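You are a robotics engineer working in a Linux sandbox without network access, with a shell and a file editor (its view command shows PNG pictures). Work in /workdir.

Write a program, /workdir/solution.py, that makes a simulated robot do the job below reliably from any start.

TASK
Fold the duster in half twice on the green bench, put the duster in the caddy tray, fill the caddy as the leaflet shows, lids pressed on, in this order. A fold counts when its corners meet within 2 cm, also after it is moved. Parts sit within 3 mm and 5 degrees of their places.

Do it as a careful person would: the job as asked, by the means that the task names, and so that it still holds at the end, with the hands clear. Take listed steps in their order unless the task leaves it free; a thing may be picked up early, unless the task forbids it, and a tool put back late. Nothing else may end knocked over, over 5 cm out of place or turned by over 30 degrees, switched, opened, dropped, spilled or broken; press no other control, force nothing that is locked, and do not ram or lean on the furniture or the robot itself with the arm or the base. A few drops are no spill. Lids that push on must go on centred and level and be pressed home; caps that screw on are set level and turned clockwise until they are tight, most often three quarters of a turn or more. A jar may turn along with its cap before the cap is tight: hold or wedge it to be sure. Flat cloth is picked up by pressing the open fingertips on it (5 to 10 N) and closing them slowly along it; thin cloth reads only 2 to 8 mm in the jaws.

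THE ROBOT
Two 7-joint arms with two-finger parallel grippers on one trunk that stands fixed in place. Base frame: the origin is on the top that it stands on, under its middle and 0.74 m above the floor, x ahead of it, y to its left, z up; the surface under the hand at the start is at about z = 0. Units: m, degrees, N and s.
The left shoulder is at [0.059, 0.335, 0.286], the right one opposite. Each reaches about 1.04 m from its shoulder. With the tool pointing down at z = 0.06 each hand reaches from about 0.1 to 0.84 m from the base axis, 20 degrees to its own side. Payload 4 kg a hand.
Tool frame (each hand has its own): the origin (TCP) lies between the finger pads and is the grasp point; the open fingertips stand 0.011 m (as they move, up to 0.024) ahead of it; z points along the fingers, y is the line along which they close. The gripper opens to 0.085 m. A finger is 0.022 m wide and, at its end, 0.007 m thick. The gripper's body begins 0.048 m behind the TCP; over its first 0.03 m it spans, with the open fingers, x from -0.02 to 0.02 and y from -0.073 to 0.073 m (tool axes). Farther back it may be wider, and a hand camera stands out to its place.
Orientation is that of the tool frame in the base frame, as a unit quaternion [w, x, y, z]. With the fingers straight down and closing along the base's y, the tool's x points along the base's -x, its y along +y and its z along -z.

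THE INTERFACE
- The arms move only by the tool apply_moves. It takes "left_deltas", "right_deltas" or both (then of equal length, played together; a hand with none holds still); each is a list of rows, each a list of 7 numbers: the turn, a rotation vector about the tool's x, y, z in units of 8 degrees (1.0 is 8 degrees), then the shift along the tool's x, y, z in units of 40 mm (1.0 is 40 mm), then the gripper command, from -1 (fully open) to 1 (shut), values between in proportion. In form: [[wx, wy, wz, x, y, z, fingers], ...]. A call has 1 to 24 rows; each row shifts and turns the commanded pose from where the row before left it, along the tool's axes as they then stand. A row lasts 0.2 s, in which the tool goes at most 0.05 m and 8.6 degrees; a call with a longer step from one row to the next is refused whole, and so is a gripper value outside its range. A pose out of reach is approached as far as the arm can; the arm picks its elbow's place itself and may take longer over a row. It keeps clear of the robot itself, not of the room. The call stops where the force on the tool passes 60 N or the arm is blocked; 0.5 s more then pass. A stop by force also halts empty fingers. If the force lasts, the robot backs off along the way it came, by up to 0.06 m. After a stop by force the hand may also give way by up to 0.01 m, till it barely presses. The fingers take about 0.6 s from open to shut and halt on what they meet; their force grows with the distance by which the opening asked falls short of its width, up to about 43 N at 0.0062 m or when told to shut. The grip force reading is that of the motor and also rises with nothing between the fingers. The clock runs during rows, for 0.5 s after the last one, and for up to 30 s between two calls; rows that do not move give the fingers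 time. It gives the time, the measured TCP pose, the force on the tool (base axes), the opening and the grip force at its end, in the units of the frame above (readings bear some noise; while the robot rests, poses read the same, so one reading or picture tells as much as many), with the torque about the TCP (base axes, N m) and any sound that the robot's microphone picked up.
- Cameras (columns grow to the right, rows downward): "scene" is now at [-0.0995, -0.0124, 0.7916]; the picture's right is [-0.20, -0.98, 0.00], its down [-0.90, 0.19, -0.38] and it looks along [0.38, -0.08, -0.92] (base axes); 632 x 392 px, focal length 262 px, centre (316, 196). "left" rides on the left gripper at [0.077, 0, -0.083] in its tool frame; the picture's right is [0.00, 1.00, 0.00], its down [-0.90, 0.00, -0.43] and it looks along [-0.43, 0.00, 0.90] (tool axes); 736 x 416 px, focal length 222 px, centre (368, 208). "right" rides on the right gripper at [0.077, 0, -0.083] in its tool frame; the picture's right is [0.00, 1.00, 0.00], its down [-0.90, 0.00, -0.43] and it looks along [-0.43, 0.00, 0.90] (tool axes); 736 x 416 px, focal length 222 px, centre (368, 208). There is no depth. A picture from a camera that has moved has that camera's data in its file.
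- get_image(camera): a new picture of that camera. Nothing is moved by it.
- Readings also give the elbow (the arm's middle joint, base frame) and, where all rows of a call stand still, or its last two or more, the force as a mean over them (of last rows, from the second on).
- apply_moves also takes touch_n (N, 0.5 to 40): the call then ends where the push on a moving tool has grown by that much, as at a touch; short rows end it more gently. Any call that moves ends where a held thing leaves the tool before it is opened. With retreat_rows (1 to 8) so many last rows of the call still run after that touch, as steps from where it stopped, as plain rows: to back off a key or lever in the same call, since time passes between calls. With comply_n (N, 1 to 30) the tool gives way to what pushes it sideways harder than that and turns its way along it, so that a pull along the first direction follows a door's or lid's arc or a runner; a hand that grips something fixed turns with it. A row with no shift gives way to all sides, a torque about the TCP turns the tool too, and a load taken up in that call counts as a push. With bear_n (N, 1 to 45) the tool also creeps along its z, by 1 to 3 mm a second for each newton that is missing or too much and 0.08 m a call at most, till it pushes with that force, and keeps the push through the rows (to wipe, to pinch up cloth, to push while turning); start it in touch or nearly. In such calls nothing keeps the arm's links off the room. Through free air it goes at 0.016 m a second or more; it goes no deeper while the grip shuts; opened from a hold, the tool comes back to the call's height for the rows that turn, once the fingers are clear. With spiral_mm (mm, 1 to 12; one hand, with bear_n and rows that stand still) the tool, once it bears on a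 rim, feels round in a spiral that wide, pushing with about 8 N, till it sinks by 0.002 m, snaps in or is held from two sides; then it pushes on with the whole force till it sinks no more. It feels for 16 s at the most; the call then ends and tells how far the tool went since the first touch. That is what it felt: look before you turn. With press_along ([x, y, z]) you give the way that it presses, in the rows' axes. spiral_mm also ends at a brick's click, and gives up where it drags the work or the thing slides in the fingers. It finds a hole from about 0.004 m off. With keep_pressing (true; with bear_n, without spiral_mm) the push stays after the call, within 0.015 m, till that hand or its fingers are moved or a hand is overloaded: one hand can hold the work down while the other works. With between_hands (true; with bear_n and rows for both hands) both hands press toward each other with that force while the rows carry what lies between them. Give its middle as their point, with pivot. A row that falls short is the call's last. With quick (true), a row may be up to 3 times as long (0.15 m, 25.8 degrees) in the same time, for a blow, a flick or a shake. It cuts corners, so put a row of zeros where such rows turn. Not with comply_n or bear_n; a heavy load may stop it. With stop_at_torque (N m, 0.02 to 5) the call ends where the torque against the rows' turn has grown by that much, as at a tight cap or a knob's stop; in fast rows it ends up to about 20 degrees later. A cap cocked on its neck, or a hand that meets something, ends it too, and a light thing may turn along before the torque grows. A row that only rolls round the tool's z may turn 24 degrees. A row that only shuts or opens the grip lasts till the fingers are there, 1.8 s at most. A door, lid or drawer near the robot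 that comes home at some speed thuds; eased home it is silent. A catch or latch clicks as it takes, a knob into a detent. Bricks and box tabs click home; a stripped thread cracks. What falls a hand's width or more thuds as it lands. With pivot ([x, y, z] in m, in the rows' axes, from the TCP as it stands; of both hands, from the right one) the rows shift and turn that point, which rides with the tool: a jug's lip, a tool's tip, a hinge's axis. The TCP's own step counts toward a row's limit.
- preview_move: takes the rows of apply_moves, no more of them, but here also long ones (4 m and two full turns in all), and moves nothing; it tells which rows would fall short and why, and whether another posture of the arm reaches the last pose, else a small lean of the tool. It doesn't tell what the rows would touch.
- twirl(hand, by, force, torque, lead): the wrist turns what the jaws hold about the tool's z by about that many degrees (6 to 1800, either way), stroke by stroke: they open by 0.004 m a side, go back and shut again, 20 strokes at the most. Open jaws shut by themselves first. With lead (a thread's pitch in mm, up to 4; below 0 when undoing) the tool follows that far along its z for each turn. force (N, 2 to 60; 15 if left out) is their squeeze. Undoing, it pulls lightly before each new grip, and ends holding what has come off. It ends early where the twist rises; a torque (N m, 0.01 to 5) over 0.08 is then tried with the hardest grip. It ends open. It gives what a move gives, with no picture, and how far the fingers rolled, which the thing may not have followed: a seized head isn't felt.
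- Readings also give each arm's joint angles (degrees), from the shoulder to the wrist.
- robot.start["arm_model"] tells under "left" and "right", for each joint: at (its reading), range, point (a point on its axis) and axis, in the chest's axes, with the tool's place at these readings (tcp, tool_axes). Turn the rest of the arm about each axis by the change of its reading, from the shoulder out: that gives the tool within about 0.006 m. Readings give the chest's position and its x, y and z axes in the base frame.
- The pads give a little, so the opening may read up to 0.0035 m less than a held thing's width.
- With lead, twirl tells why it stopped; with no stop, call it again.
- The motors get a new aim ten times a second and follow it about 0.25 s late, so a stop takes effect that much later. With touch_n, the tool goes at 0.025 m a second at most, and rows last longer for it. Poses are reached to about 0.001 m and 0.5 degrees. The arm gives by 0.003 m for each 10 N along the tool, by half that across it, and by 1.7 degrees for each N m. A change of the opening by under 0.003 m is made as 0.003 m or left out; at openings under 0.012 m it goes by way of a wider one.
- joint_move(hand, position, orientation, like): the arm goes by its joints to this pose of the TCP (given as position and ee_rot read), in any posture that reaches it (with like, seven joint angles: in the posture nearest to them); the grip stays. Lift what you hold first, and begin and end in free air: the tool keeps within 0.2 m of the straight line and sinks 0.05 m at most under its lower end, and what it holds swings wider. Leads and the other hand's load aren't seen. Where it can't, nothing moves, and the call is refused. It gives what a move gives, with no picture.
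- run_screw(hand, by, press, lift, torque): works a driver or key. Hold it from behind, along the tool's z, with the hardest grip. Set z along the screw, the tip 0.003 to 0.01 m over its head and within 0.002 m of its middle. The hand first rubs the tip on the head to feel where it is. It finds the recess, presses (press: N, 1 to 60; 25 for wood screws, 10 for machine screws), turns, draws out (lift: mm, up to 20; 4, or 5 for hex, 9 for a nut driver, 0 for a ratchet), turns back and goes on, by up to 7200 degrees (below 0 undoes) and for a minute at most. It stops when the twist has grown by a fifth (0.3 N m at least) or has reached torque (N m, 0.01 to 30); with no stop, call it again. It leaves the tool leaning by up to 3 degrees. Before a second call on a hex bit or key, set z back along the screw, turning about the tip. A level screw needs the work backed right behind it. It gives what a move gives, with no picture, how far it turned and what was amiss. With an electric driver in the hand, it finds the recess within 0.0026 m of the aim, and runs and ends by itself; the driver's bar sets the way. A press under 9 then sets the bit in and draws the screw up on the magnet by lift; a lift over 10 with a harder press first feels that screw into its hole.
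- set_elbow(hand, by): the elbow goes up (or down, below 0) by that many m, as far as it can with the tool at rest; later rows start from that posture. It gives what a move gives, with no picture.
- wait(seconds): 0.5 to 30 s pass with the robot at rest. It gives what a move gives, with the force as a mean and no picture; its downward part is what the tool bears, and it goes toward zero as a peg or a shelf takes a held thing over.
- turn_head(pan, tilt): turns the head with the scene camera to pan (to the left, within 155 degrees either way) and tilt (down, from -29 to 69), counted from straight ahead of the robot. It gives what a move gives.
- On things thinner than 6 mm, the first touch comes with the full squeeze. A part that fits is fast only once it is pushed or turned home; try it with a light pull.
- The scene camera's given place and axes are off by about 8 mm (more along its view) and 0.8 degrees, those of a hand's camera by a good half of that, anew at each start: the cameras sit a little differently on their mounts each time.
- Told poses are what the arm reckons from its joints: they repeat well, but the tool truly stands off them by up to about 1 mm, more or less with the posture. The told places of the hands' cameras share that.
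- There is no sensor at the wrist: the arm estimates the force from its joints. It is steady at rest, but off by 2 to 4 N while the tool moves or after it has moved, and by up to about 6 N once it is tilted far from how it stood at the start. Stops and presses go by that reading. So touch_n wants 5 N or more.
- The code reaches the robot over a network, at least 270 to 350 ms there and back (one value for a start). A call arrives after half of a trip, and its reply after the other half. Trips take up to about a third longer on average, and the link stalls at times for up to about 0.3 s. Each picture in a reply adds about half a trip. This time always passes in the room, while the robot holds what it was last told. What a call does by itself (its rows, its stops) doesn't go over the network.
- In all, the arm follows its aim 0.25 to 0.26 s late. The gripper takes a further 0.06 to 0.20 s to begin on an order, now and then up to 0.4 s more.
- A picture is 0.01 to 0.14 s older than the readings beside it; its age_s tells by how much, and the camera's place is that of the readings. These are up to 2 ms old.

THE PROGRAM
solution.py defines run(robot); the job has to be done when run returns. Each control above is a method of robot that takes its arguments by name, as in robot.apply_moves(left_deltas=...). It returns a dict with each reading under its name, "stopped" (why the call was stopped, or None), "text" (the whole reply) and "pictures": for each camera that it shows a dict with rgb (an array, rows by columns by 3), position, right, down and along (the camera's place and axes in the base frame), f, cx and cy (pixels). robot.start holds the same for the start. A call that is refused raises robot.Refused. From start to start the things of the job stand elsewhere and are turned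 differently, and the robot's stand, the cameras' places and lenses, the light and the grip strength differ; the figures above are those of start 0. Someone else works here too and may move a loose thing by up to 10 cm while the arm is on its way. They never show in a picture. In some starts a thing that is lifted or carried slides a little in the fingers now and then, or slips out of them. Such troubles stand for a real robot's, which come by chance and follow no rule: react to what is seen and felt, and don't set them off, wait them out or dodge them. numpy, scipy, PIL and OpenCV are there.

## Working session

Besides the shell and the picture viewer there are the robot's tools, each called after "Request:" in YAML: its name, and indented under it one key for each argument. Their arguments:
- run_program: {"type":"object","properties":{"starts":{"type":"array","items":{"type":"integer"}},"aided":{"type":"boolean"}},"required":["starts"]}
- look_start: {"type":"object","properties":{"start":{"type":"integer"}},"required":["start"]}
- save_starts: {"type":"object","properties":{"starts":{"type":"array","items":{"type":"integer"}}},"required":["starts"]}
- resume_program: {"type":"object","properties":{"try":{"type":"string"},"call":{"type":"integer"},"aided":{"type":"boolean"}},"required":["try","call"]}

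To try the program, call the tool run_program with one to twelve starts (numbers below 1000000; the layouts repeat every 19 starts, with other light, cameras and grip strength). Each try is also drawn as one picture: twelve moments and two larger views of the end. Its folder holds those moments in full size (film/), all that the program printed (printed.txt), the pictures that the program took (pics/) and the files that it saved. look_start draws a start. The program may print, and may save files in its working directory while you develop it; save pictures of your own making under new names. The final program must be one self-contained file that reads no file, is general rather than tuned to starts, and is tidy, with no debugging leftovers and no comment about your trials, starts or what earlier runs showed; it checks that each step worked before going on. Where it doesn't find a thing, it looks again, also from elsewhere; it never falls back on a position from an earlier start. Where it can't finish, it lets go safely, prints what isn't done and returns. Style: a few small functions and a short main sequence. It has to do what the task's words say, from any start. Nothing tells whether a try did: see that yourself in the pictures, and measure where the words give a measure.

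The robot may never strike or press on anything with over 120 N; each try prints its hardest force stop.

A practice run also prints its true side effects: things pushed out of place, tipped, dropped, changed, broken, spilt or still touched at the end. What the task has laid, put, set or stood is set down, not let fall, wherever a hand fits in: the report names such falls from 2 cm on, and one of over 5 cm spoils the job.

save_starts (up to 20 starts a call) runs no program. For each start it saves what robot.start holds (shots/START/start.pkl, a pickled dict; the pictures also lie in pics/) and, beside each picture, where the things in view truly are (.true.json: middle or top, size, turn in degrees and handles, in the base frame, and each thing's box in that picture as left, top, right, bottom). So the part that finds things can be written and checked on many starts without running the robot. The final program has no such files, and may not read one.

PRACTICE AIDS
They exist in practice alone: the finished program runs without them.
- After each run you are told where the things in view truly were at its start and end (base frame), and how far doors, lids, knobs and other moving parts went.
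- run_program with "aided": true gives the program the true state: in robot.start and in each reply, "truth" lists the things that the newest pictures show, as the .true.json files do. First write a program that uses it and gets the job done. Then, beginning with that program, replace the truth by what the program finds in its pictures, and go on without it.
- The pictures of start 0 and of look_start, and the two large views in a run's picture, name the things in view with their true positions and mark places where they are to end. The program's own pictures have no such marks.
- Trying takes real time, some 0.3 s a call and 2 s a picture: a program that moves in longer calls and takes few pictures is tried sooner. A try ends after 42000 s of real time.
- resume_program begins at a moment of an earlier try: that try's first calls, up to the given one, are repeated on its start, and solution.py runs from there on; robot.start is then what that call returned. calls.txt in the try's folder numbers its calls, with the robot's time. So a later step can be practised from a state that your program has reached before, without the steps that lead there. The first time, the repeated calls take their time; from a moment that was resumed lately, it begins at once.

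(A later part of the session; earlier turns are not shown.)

View /workdir/v/a.png

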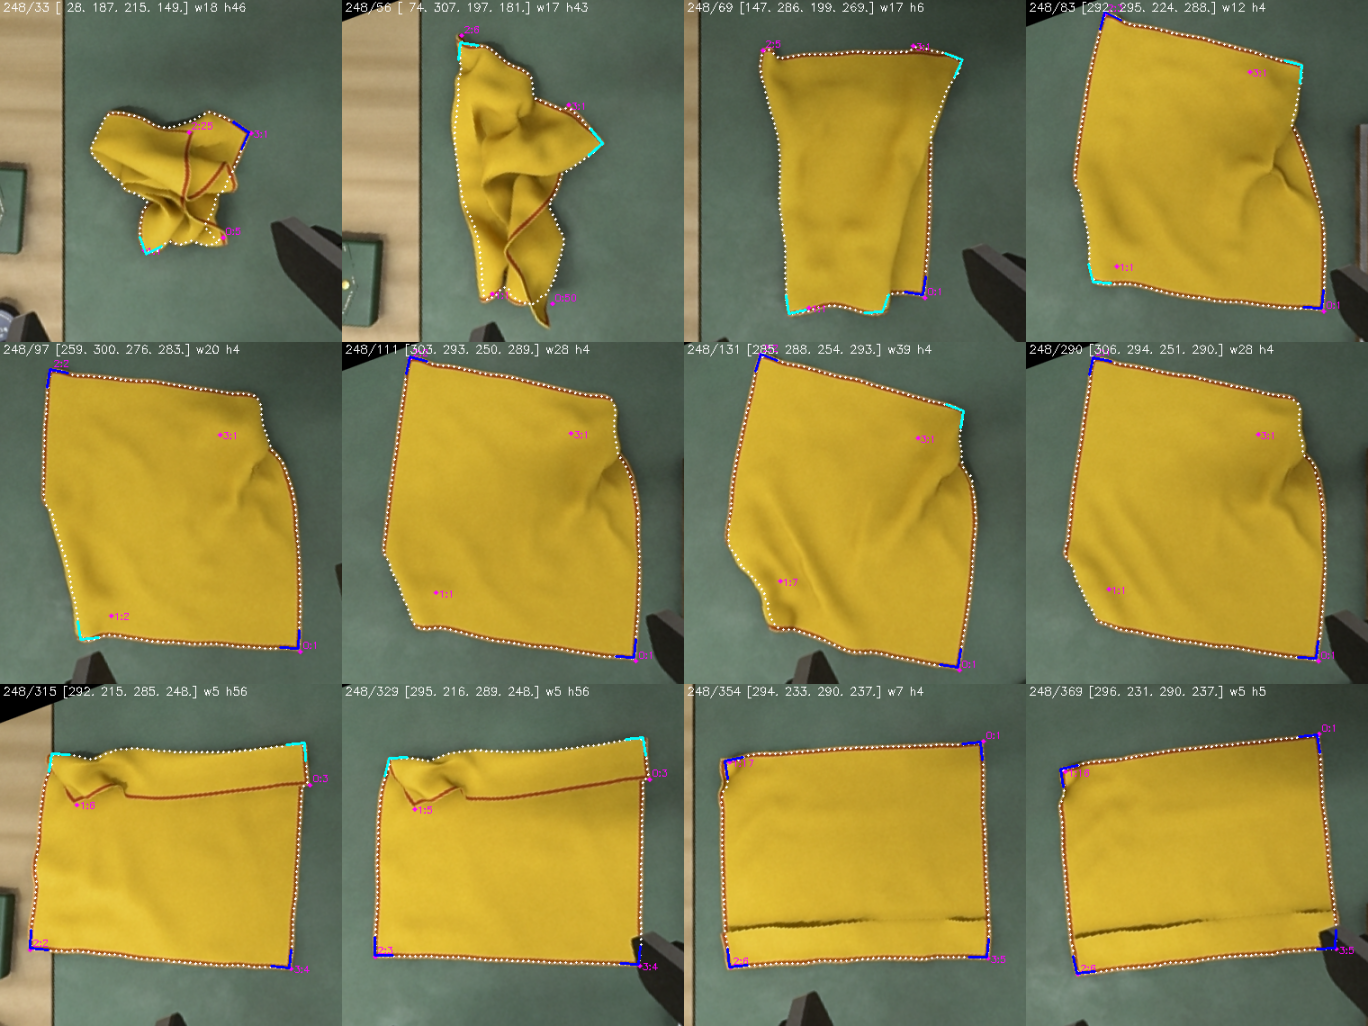

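```bash
cd /workdir && sed -n '/VIEW 290/,/VIEW 428/p' runs/101_start248/log.txt | grep -E 'VIEW|drag|ACT' | cut -c9-170; cat dev/t_sq2.py; python3 dev/seq.py 097 | grep -E '^(229|240|244|246) ' | cut -c1-520
```

```text
VIEW 290 t 610 L None [403,375] [305,293,252,290] w 28 hem 4 open 0.9 D420/239 q55 a0.910 off [10,67,1,72] z[1,1,1,1] hh
ACT s19F+[19,19]
VIEW 315 t 670 L None [441,501] [292,215,285,248] w 5 hem 56 open 0.77 3h2 0-47 1-63 2h2
  drag [316,369] [250,265]
VIEW 329 t 694 L None [363,396] [295,216,288,248] w 6 hem 56 open 0.8 3h3 0-46 1-62 2h2
ACT S-[22,22]
VIEW 354 t 755 L None [446,453] [294,233,289,237] w 7 hem 4 open 0.8 3h3 0h4 1h15 2h4
  drag [571,314] [651,250]
VIEW 369 t 782 L None [528,374] [296,231,290,237] w 5 hem 4 open 0.8 3h3 0h2 1h15 2h4
  drag [396,508] [280,560]
VIEW 383 t 805 L None [430,461] [298,232,287,235] w 8 hem 4 open 0.8 3h3 0h3 1h15 2h3
  drag [589,361] [660,297]
VIEW 397 t 828 L None [515,398] [296,231,290,237] w 5 hem 4 open 0.8 3h3 0h3 1h15 2h3
VIEW 428 t 900 L 2 [383,440] [147,295,149,296] w 1 hem 6 open 0.51 GAP [31,10] z[1,1,1,9]
import sys,time; sys.path.insert(0,'/workdir/dev')
from views import *
import rec
class Done(Exception): pass
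def cd(rig,view,grips,onward,opening):
    rig.opening=dict.fromkeys(HANDS,0)
    apart = {h: 0.03 * unit(level(f[:3, 3] - np.mean(list(grips.values()), axis=0)[:3, 3])) for h, f in grips.items()}
    if rig.paired_postures({h:[shifted(grips[h],.055*Z+apart[h]),grips[h],*(s[h] for s in onward)] for h in HANDS}) is None: raise NoRoom('np')
    raise Done([round(angle_between(grips[h][:3,2],-Z)) for h in HANDS])
ns['come_down']=cd
for run in sorted(glob.glob('runs/097_*')):
    r,L=opened(run); c=level([t for s in r.shots[:5] for t in s['truth'] or [] if t['name']=='care caddy'][0]['centre'])
    for n in map(int,re.findall(r'VIEW (\d+) .*hhhh',L)):
        P,d=pair(r,n); V=TopView(P,centre(P,d)); r.rig.room=Room(pose(c),pose(c),(-.2,.255))
        try: square_up(r.rig,V)
        except (Done,NoRoom) as e: print(run[-3:],n,V.flaws,round(V.area,3),round(V.skew*1000),(V.middle-c*[0,1,0])[:2].round(2),e,flush=True)
229 31:.2 P[0] !duster is not in 54:.2 P[23] 74:.32 d 94:.6 d 113:.88h-h- d 128:.9hh- T19x[20] 147:.9hh- d 166:.97hh- d 181:.96hhh- d 196:1.0hhhh 228:L2g[8,5] sk2.7 G[39,116,130,49] 262:L4g22
240 34:.21 P[16] 55:.4 d 70:.5 d 85:.49 s18-[52,20] 112:.8 d 128:.88hh- d 143:.89hh- T27[64] 163:.84hh- d 177:.85-hh d 191:.87-hhh d 206:.84-hhh d 221:.88-hhh SF-[24,20] 244:.84-hh- d 259:.85-hh- s17-[24,20] 294:.8 d 312:.91hhh d 327:.91hhh d 345:.99hhh d 360:.99hhh T15x[20] 380:.95-hhh d
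244 31:.2 P[15] 52:.54 d 68:.69 d 84:.88hh-- d 99:.89hh- T28[72] 119:.84hhh- d 135:.88hhh- d 150:.89hhh- d 165:.91hhh- T30[69] 185:.88hhhh d 200:1.0hhhh 223:L2g[13,7] sk3.6 G[39,116,131,57] 257:L4g18
246 29:.2 P[21] 51:.44 d 67:.6 d 82:.61 s15-[21,49] 111:.71 d 126:.96hh d 141:.98hh T27[24] 160:.97hhh d 174:1.0hhhh 198:L2g[7,6] sk1.5 G[39,127,129,56] 232:L4g19
```

```bash
cd /workdir && cat > dev/ears.py <<'E'
# ears.py cols RUN_S:calls : close-up of the corner that is most out of place
import sys; sys.path.insert(0,'/workdir/dev')
from views import *
out=[]
for arg in sys.argv[2:]:
    s,cs=arg.split(':'); a,b=s.split('_'); r,L=opened(f'runs/{a}_start{b}')
    for n in map(int,cs.split(',')):
        P,d=pair(r,n); V=TopView(P,centre(P,d)); C=np.array(d['own_corners']); k=np.argmax([norm(C-q).min() for q in V.quad]); m=V.middle
        V.middle=V.quad[k]+.03*unit(m-V.quad[k]); p=min(P,key=lambda p:norm(p.camera[:3,3]-V.middle))
        im=show(V,[p],C,half=.055,scale=2.2,text=f'{b}/{n}'); out.append(im[:240,:240])
cv2.imwrite('v/a.png',grid(out,int(sys.argv[1])))
E
python3 dev/ears.py 6 101_255:409,429,443,459,479,510,530,544,572 097_240:345,360,380 101_248:354,397 101_251:77,97,126,160
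```

```text
(no output)
```

View /workdir/v/a.png

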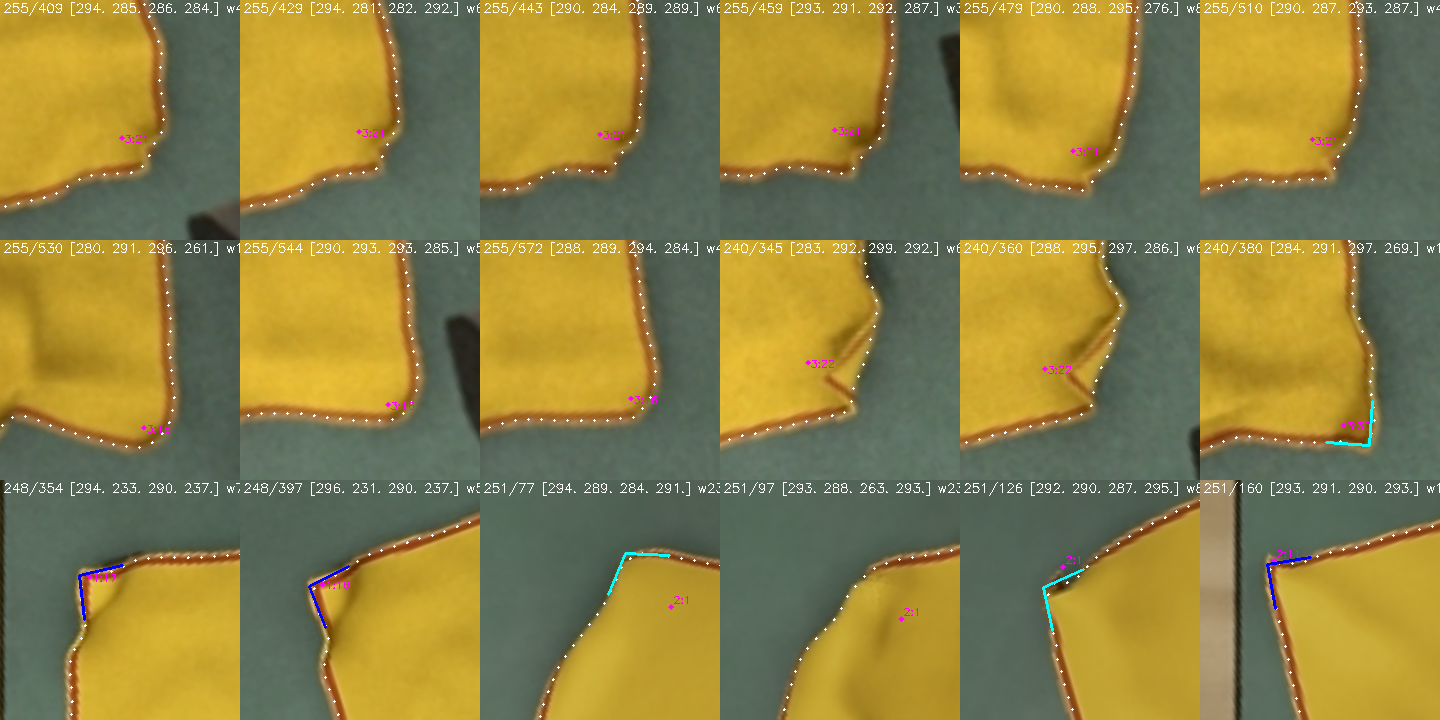

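```bash
cd /workdir && cat > dev/exp37.py <<'E'
import fcntl
def pop():
    with open('/workdir/dev/queue.txt','r+') as f:
        fcntl.flock(f,fcntl.LOCK_EX); L=f.read().splitlines(); f.seek(0); f.truncate(); f.write('\n'.join(L[1:])+'\n')
    return L[0].split()
EX=dict(z=3,n=3,back=20,more=20,press=0,v=50)
def flap(self):
    depth = ndimage.distance_transform_edt(self.mask) * (cv2.blur(self.any_hem,(3,3)) > 0.25)
    tip=self.points(np.array([np.unravel_index(depth.argmax(),depth.shape)]))[0]
    folds=self.outline[ndimage.binary_opening(~self.rim[1],np.ones(9))]
    fold=folds[np.argmin(norm(folds-tip))]
    return fold,unit(fold-tip),norm(fold-tip)
def stroke(rig,view,fold,way,depth):
    start,end=holding(rig,[{"left":(level(fold+out*way,EX['z']/1000),facing(way),0,0)} for out in (-depth-EX['back']/1000,depth+EX['more']/1000)],square=True)
    log('  stroke',mm(fold),round(bearing(way)),mm(depth),round(angle_between(start['left'][:3,2],-Z)))
    come_down(rig,view,start,[end],0)
    rig.glide({"left":[start['left'],end['left']]},EX['v']/1000); cnote(rig,'swept',['left'])
    if EX['press']: wipe(rig,stepped(end,.03*way)[0],.05)
    else: rig.glide({"left":[shifted(end['left'],.06*Z)]},.08)
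    return view.middle
@guarded
def run(robot):
    src,*args=pop(); rig,m=resumed(robot,src); log('ACT',','.join(args)); EX.update({a.split('=')[0]:float(a.split('=')[1]) for a in args})
    for k in range(int(EX['n'])+1):
        view=overview(rig,m); vnote(rig,view); log('   z',mm(tc(rig)[0][:,2]))
        if k==EX['n']: break
        if view.hem_depth>.02: m=stroke(rig,view,*flap(view))
        elif (t:=next(view.tucks(),None)): m=stroke(rig,view,t[0],t[1],.012)
        else: break
E
cat > dev/queue.txt <<'E'
101_start248 n=4
101_start255 n=2
E
bash dev/build.sh dev/notes.py dev/exp_res.py dev/exp37.py
```

```text
DUPLICATES ['run']
```

Request:
resume_program:
  try: "101_start248"
  call: 315
  aided: true

```text
start 248: the program ran to its end; ended at 764 s after 55 calls; force stops 0; side effects: none; picture: runs/103_start248/film.png
truly, at the start (base frame, m): duster middle [0.391, 0.361, 0.022], its own corners [[0.322, 0.299, 0.005], [0.308, 0.387, 0.001], [0.439, 0.337, 0.025], [0.438, 0.268, 0.001]], 20% lying open; green bench top [0.325, -0.135, 0.0], turned 90.0 degrees; caddy tray top [0.365, -0.078, 0.018], turned 90.0 degrees; small oil bottle middle [0.414, -0.489, 0.015], turned 2.0 degrees; small cleaner bottle middle [0.264, -0.383, 0.053], turned -104.0 degrees; small cream bottle middle [0.31, -0.395, 0.053], turned -90.0 degrees; polish tin middle [0.184, 0.043, 0.021], turned -31.0 degrees; polish tin middle [0.175, -0.051, 0.026], turned -46.0 degrees; shine brush middle [0.185, -0.407, 0.028], turned -102.0 degrees; polish knob middle [0.26, -0.432, 0.035], turned 76.0 degrees; polish lid middle [0.192, -0.315, 0.017], turned -172.0 degrees; polish lid middle [0.178, -0.169, 0.017], turned -65.0 degrees; care caddy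 middle [0.365, -0.157, 0.026], turned -90.0 degrees; caddy board middle [0.315, -0.205, 0.006], turned -90.0 degrees; caddy leaflet middle [0.593, -0.259, 0.133], turned -90.0 degrees
truly, at the end (base frame, m): duster middle [0.524, 0.371, 0.002], its own corners [[0.573, 0.203, 0.002], [0.638, 0.468, 0.003], [0.428, 0.548, 0.001], [0.35, 0.27, 0.004]], 86% lying open; green bench top [0.325, -0.135, 0.0], turned 90.0 degrees; caddy tray top [0.365, -0.078, 0.018], turned 90.0 degrees; small oil bottle middle [0.414, -0.489, 0.015], turned 2.0 degrees; small cleaner bottle middle [0.264, -0.383, 0.053], turned -104.0 degrees; small cream bottle middle [0.31, -0.395, 0.053], turned -90.0 degrees; polish tin middle [0.184, 0.043, 0.021], turned -31.0 degrees; polish tin middle [0.175, -0.051, 0.026], turned -46.0 degrees; shine brush middle [0.185, -0.407, 0.028], turned -102.0 degrees; polish knob middle [0.26, -0.432, 0.035], turned 76.0 degrees; polish lid middle [0.192, -0.315, 0.017], turned -172.0 degrees; polish lid middle [0.178, -0.169, 0.017], turned -65.0 degrees; care caddy middle [0.365, -0.157, 0.026], turned -90.0 degrees; caddy board middle [0.315, -0.205, 0.006], turned -90.0 degrees; leather coin purse middle [0.355, 0.546, 0.008], turned -4.0 degrees; caddy leaflet middle [0.593, -0.259, 0.133], turned -90.0 degrees
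truly, parts that move: brown mailer right back ear turns from 90 (shut) to 0 (open) degrees: 0 at the start, 0 to 0 on the way, 0 at the end
```

Request:
resume_program:
  try: "101_start255"
  call: 459
  aided: true

```text
start 255: the program ran to its end; ended at 1013 s after 38 calls; force stops 0; side effects: none; picture: runs/104_start255/film.png
truly, at the start (base frame, m): duster middle [0.329, 0.331, 0.017], its own corners [[0.239, 0.271, 0.006], [0.24, 0.351, 0.009], [0.41, 0.35, 0.001], [0.349, 0.234, 0.001]], 25% lying open; green bench top [0.375, -0.185, 0.0], turned 90.0 degrees; caddy tray top [0.415, -0.128, 0.018], turned 90.0 degrees; small oil bottle middle [0.452, -0.418, 0.053], turned -179.0 degrees; small cleaner bottle middle [0.504, -0.44, 0.053], turned -78.0 degrees; small cream bottle middle [0.315, -0.532, 0.015], turned -176.0 degrees; polish tin middle [0.256, -0.041, 0.026], turned -117.0 degrees; polish tin middle [0.25, -0.145, 0.026], turned -90.0 degrees; shine brush middle [0.165, -0.433, 0.014], turned 77.0 degrees; polish knob middle [0.373, -0.43, 0.035], turned 89.0 degrees; polish lid middle [0.221, -0.317, 0.017], turned -162.0 degrees; polish lid middle [0.214, -0.237, 0.017], turned 175.0 degrees; care caddy middle [0.415, -0.207, 0.026], turned -90.0 degrees
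truly, at the end (base frame, m): duster middle [0.493, 0.207, 0.002], its own corners [[0.348, 0.358, 0.004], [0.64, 0.345, 0.002], [0.638, 0.059, 0.008], [0.352, 0.075, 0.022]], 98% lying open; green bench top [0.375, -0.185, 0.0], turned 90.0 degrees; caddy tray top [0.415, -0.128, 0.018], turned 90.0 degrees; small oil bottle middle [0.452, -0.418, 0.053], turned -179.0 degrees; small cleaner bottle middle [0.504, -0.44, 0.053], turned -78.0 degrees; small cream bottle middle [0.315, -0.532, 0.015], turned -176.0 degrees; polish tin middle [0.256, -0.041, 0.026], turned -117.0 degrees; polish tin middle [0.25, -0.145, 0.026], turned -90.0 degrees; shine brush middle [0.165, -0.433, 0.014], turned 77.0 degrees; polish knob middle [0.373, -0.43, 0.035], turned 89.0 degrees; polish lid middle [0.221, -0.317, 0.017], turned -162.0 degrees; polish lid middle [0.214, -0.237, 0.017], turned 175.0 degrees; care caddy middle [0.415, -0.207, 0.026], turned -90.0 degrees; caddy board middle [0.365, -0.255, 0.006], turned -90.0 degrees; caddy leaflet middle [0.675, -0.188, 0.133], turned -90.0 degrees; leather coin purse middle [0.405, 0.496, 0.008], turned -4.0 degrees
truly, parts that move: brown mailer right inner wall turns from 90 (shut) to 0 (open) degrees: 0 at the start, 0 to 0 on the way, 0 at the end; brown mailer right wall top turns from 90 (shut) to 0 (open) degrees: 0 at the start, 0 to 0 on the way, 0 at the end; brown mailer right lid wing turns from 90 (shut) to 0 (open) degrees: 0 at the start, 0 to 0 on the way, 0 at the end
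```

```bash
cd /workdir; cat runs/10[34]_*/log.txt | cut -c1-200
```

```text
[  925] ACT n=4
[  930] VIEW 9 t 677 L None [441,501] [292,215,286,248] w 5 hem 55 open 0.77 3h2 0-45 1-62 2h2
[  930]    z [3,6,2,4]
[  930]   stroke [559,374,2] -1 56 0
[  934]   agree 1.0
[  947]     swept 16 [0.0] [[-111,-178,3],[-105,75,8],[-285,133,2],[-312,-154,4]]
[  954] VIEW 22 t 701 L None [461,505] [287,251,291,247] w 16 hem 46 open 0.82 D356/309 q3 a0.844 off [3,2,80,43] z[3,8,2,4] h--h
[  954]    z [3,8,2,4]
[  954]   stroke [586,446,2] 10 47 0
[  959]   agree 1.0
[  976]     swept 29 [0.0] [[-112,-245,3],[7,4,3],[-224,89,1],[-302,-189,4]]
[  987] VIEW 35 t 726 L None [510,533] [290,253,294,245] w 3 hem 44 open 0.85 D354/350 q7 a0.860 off [2,4,39,44] z[3,2,1,4] h--h
[  987]    z [3,2,1,4]
[  987]   stroke [600,250,2] -16 44 5
[  991]   agree 1.0
[ 1002]     swept 42 [0.0] [[-88,-29,2],[-23,236,3],[-233,316,1],[-311,38,4]]
[ 1018] VIEW 54 t 762 L None [512,531] [290,249,293,260] w 6 hem 40 open 0.86 D374/349 q4 a0.877 off [2,4,36,26] z[2,3,1,4] h--h
[ 1018]    z [2,3,1,4]
[ 1018]   stroke [646,389,2] -18 41 61
[ 1020] CRASH Traceback (most recent call last):
  File "solution.py", line 2249, in run
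    try: f(robot)
         ~^^^^^^^
  File "solution.py", line 2280, in run
    if view.hem_depth>.02: m=stroke(rig,view,*flap(view))
                             ~~~~~~^^^^^^^^^^^^^^^^^^^^^^
  File "solution.py", line 2269, in stroke
    come_down(rig,view,start,[end],0)
    ~~~~~~~~~^^^^^^^^^^^^^^^^^^^^^^^^
  File "solution.py", line 1663, in come_down
    rig.line_up({h: [shifted(low[h], 0.05 * Z + apart[h]), low[h], *(s[h] for s in onward)] for h in grips})
    ~~~~~~~~~~~^^^^^^^^^^^^^^^^^^^^^^^^^^^^^^^^^^^^^^^^^^^^^^^^^^^^^^^^^^^^^^^^^^^^^^^^^^^^^^^^^^^^^^^^^^^^^
  File "solution.py", line 474, in line_up
    return self.travel(*paths, *next(iter(paths.values())))
           ~~~~~~~~~~~^^^^^^^^^^^^^^^^^^^^^^^^^^^^^^^^^^^^^
  File "solution.py", line 468, in travel
    raise NoRoom(f"the {hand} arm has no clear way to {frames[0][:3, 3].round(2)}")
<run_path>.NoRoom: the left arm has no clear way to [0.58 0.39 0.08]

[ 1988] ACT n=2
[ 1993] VIEW 10 t 966 L None [523,448] [293,291,292,287] w 3 hem 5 open 0.98 D417/377 q6 a0.999 off [30,1,5,4] z[3,2,7,21] hhh
[ 1993]    z [3,2,7,21]
[ 1993]   stroke [388,107,2] -136 12 0
[ 1999]   agree 0.96
[ 2010]     swept 17 [0.0] [[-13,278,4],[278,264,2],[277,-21,8],[-12,-6,18]]
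[ 2021] VIEW 24 t 990 L None [492,413] [293,289,292,292] w 4 hem 5 open 0.98 D417/391 q8 a1.003 off [17,1,5,2] z[4,2,8,21] -hhh
[ 2021]    z [4,2,8,21]
[ 2021]   stroke [348,70,2] -129 12 0
[ 2027]   agree 0.96
[ 2037]     swept 31 [0.0] [[20,313,4],[312,300,2],[310,14,8],[24,30,22]]
[ 2047] VIEW 38 t 1013 L None [492,413] [294,289,291,292] w 3 hem 5 open 0.98 D417/395 q7 a1.004 off [14,1,4,2] z[4,2,8,22] -hhh
[ 2047]    z [4,2,8,22]
```

```bash
cd /workdir && python3 dev/shots.py 3 0.75 104_255:14,17,28,31 103_248:14,16,27,29,42
```

```text
(no output)
```

View /workdir/v/a.png

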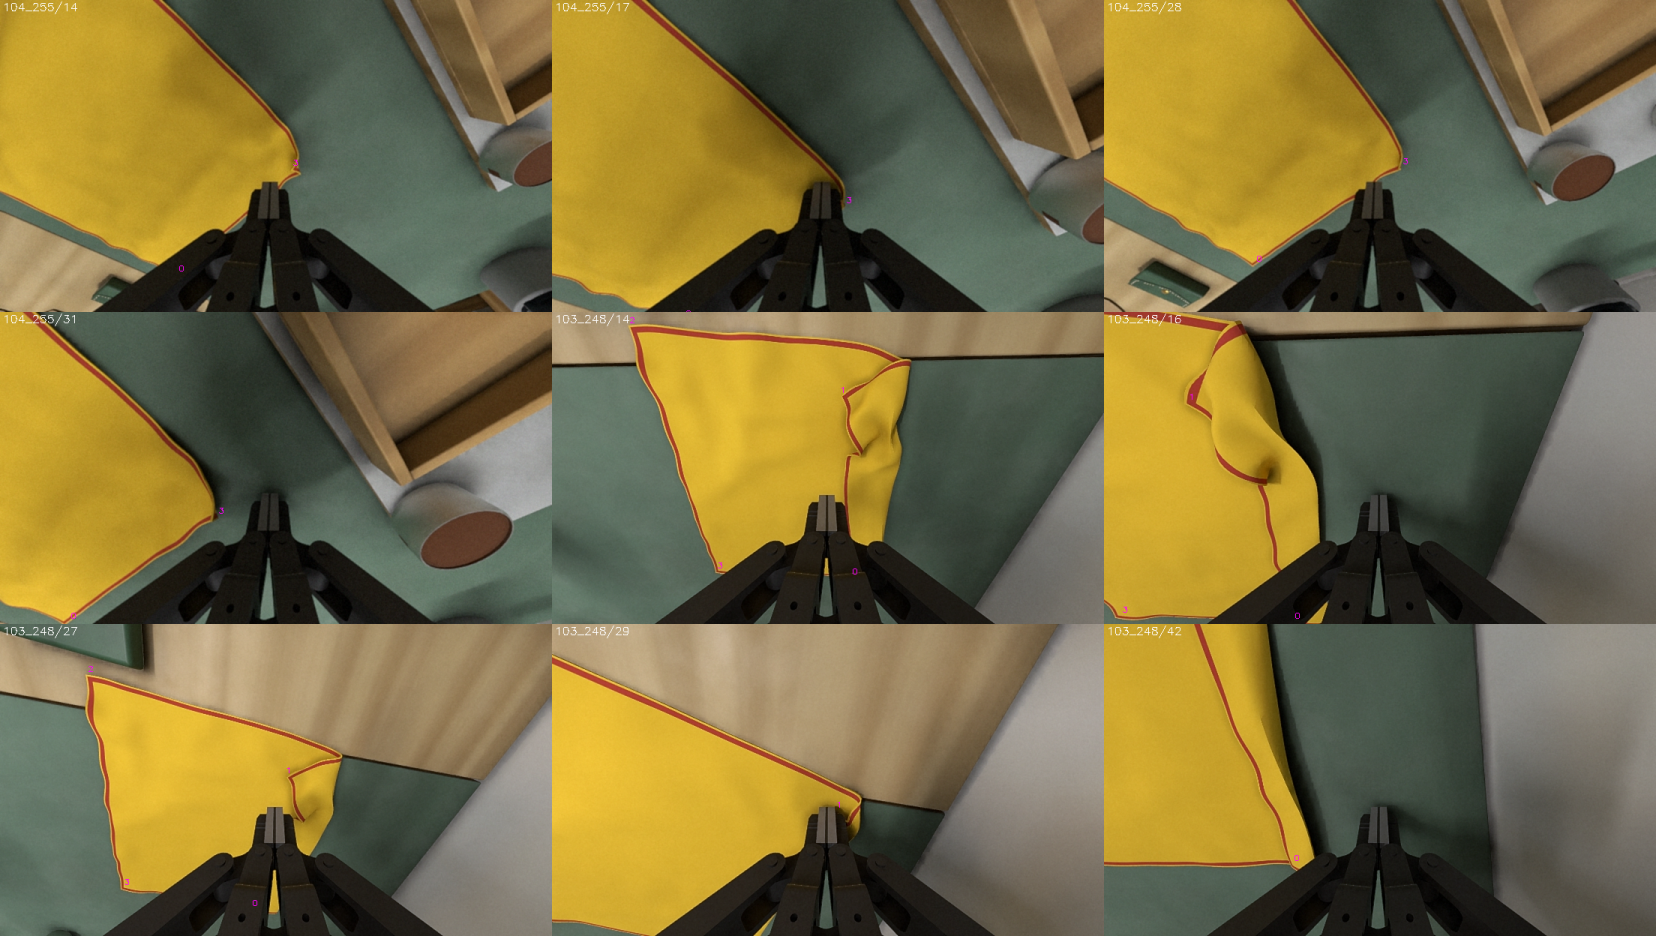

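```bash
cd /workdir && sed -i "s/EX\['n'\]=19/EX['n']=18/; s/^EX.update(ro=45.*/EX.update(ro=64,up=10,tilt=20,hold=1,lo=60,f=0,zip=0,zz=5,off=0)/; s/rig.glide({'left':\[at('left',5)\]},.05)/rig.glide({'left':[at('left',EX['zz'])]},.05)/; s/; pins(rig,'right',grips)//" dev/exp36.py && cat > dev/queue.txt <<'E'
off=0
off=3
off=-3
lo=46 zz=6
lo=46 zz=6 off=3
lo=46 zz=6 off=-3
up=16 zz=9
up=16 zz=9 off=3
up=16 zz=9 off=-3
ro=45 up=15 off=3
ro=45 up=15 off=-3
ro=45 up=15 zz=4
E
bash dev/build.sh dev/notes.py dev/exp16.py dev/exp36.py; grep -n "EX\['zz'\])\]" dev/exp36.py | head -2
```

```text
DUPLICATES ['overview', 'take_both_layers', 'fold_again', 'advance', 'fill_caddy', 'run']
26:        rig.glide({'left':[at('left',EX['zz'])]},.05)
```

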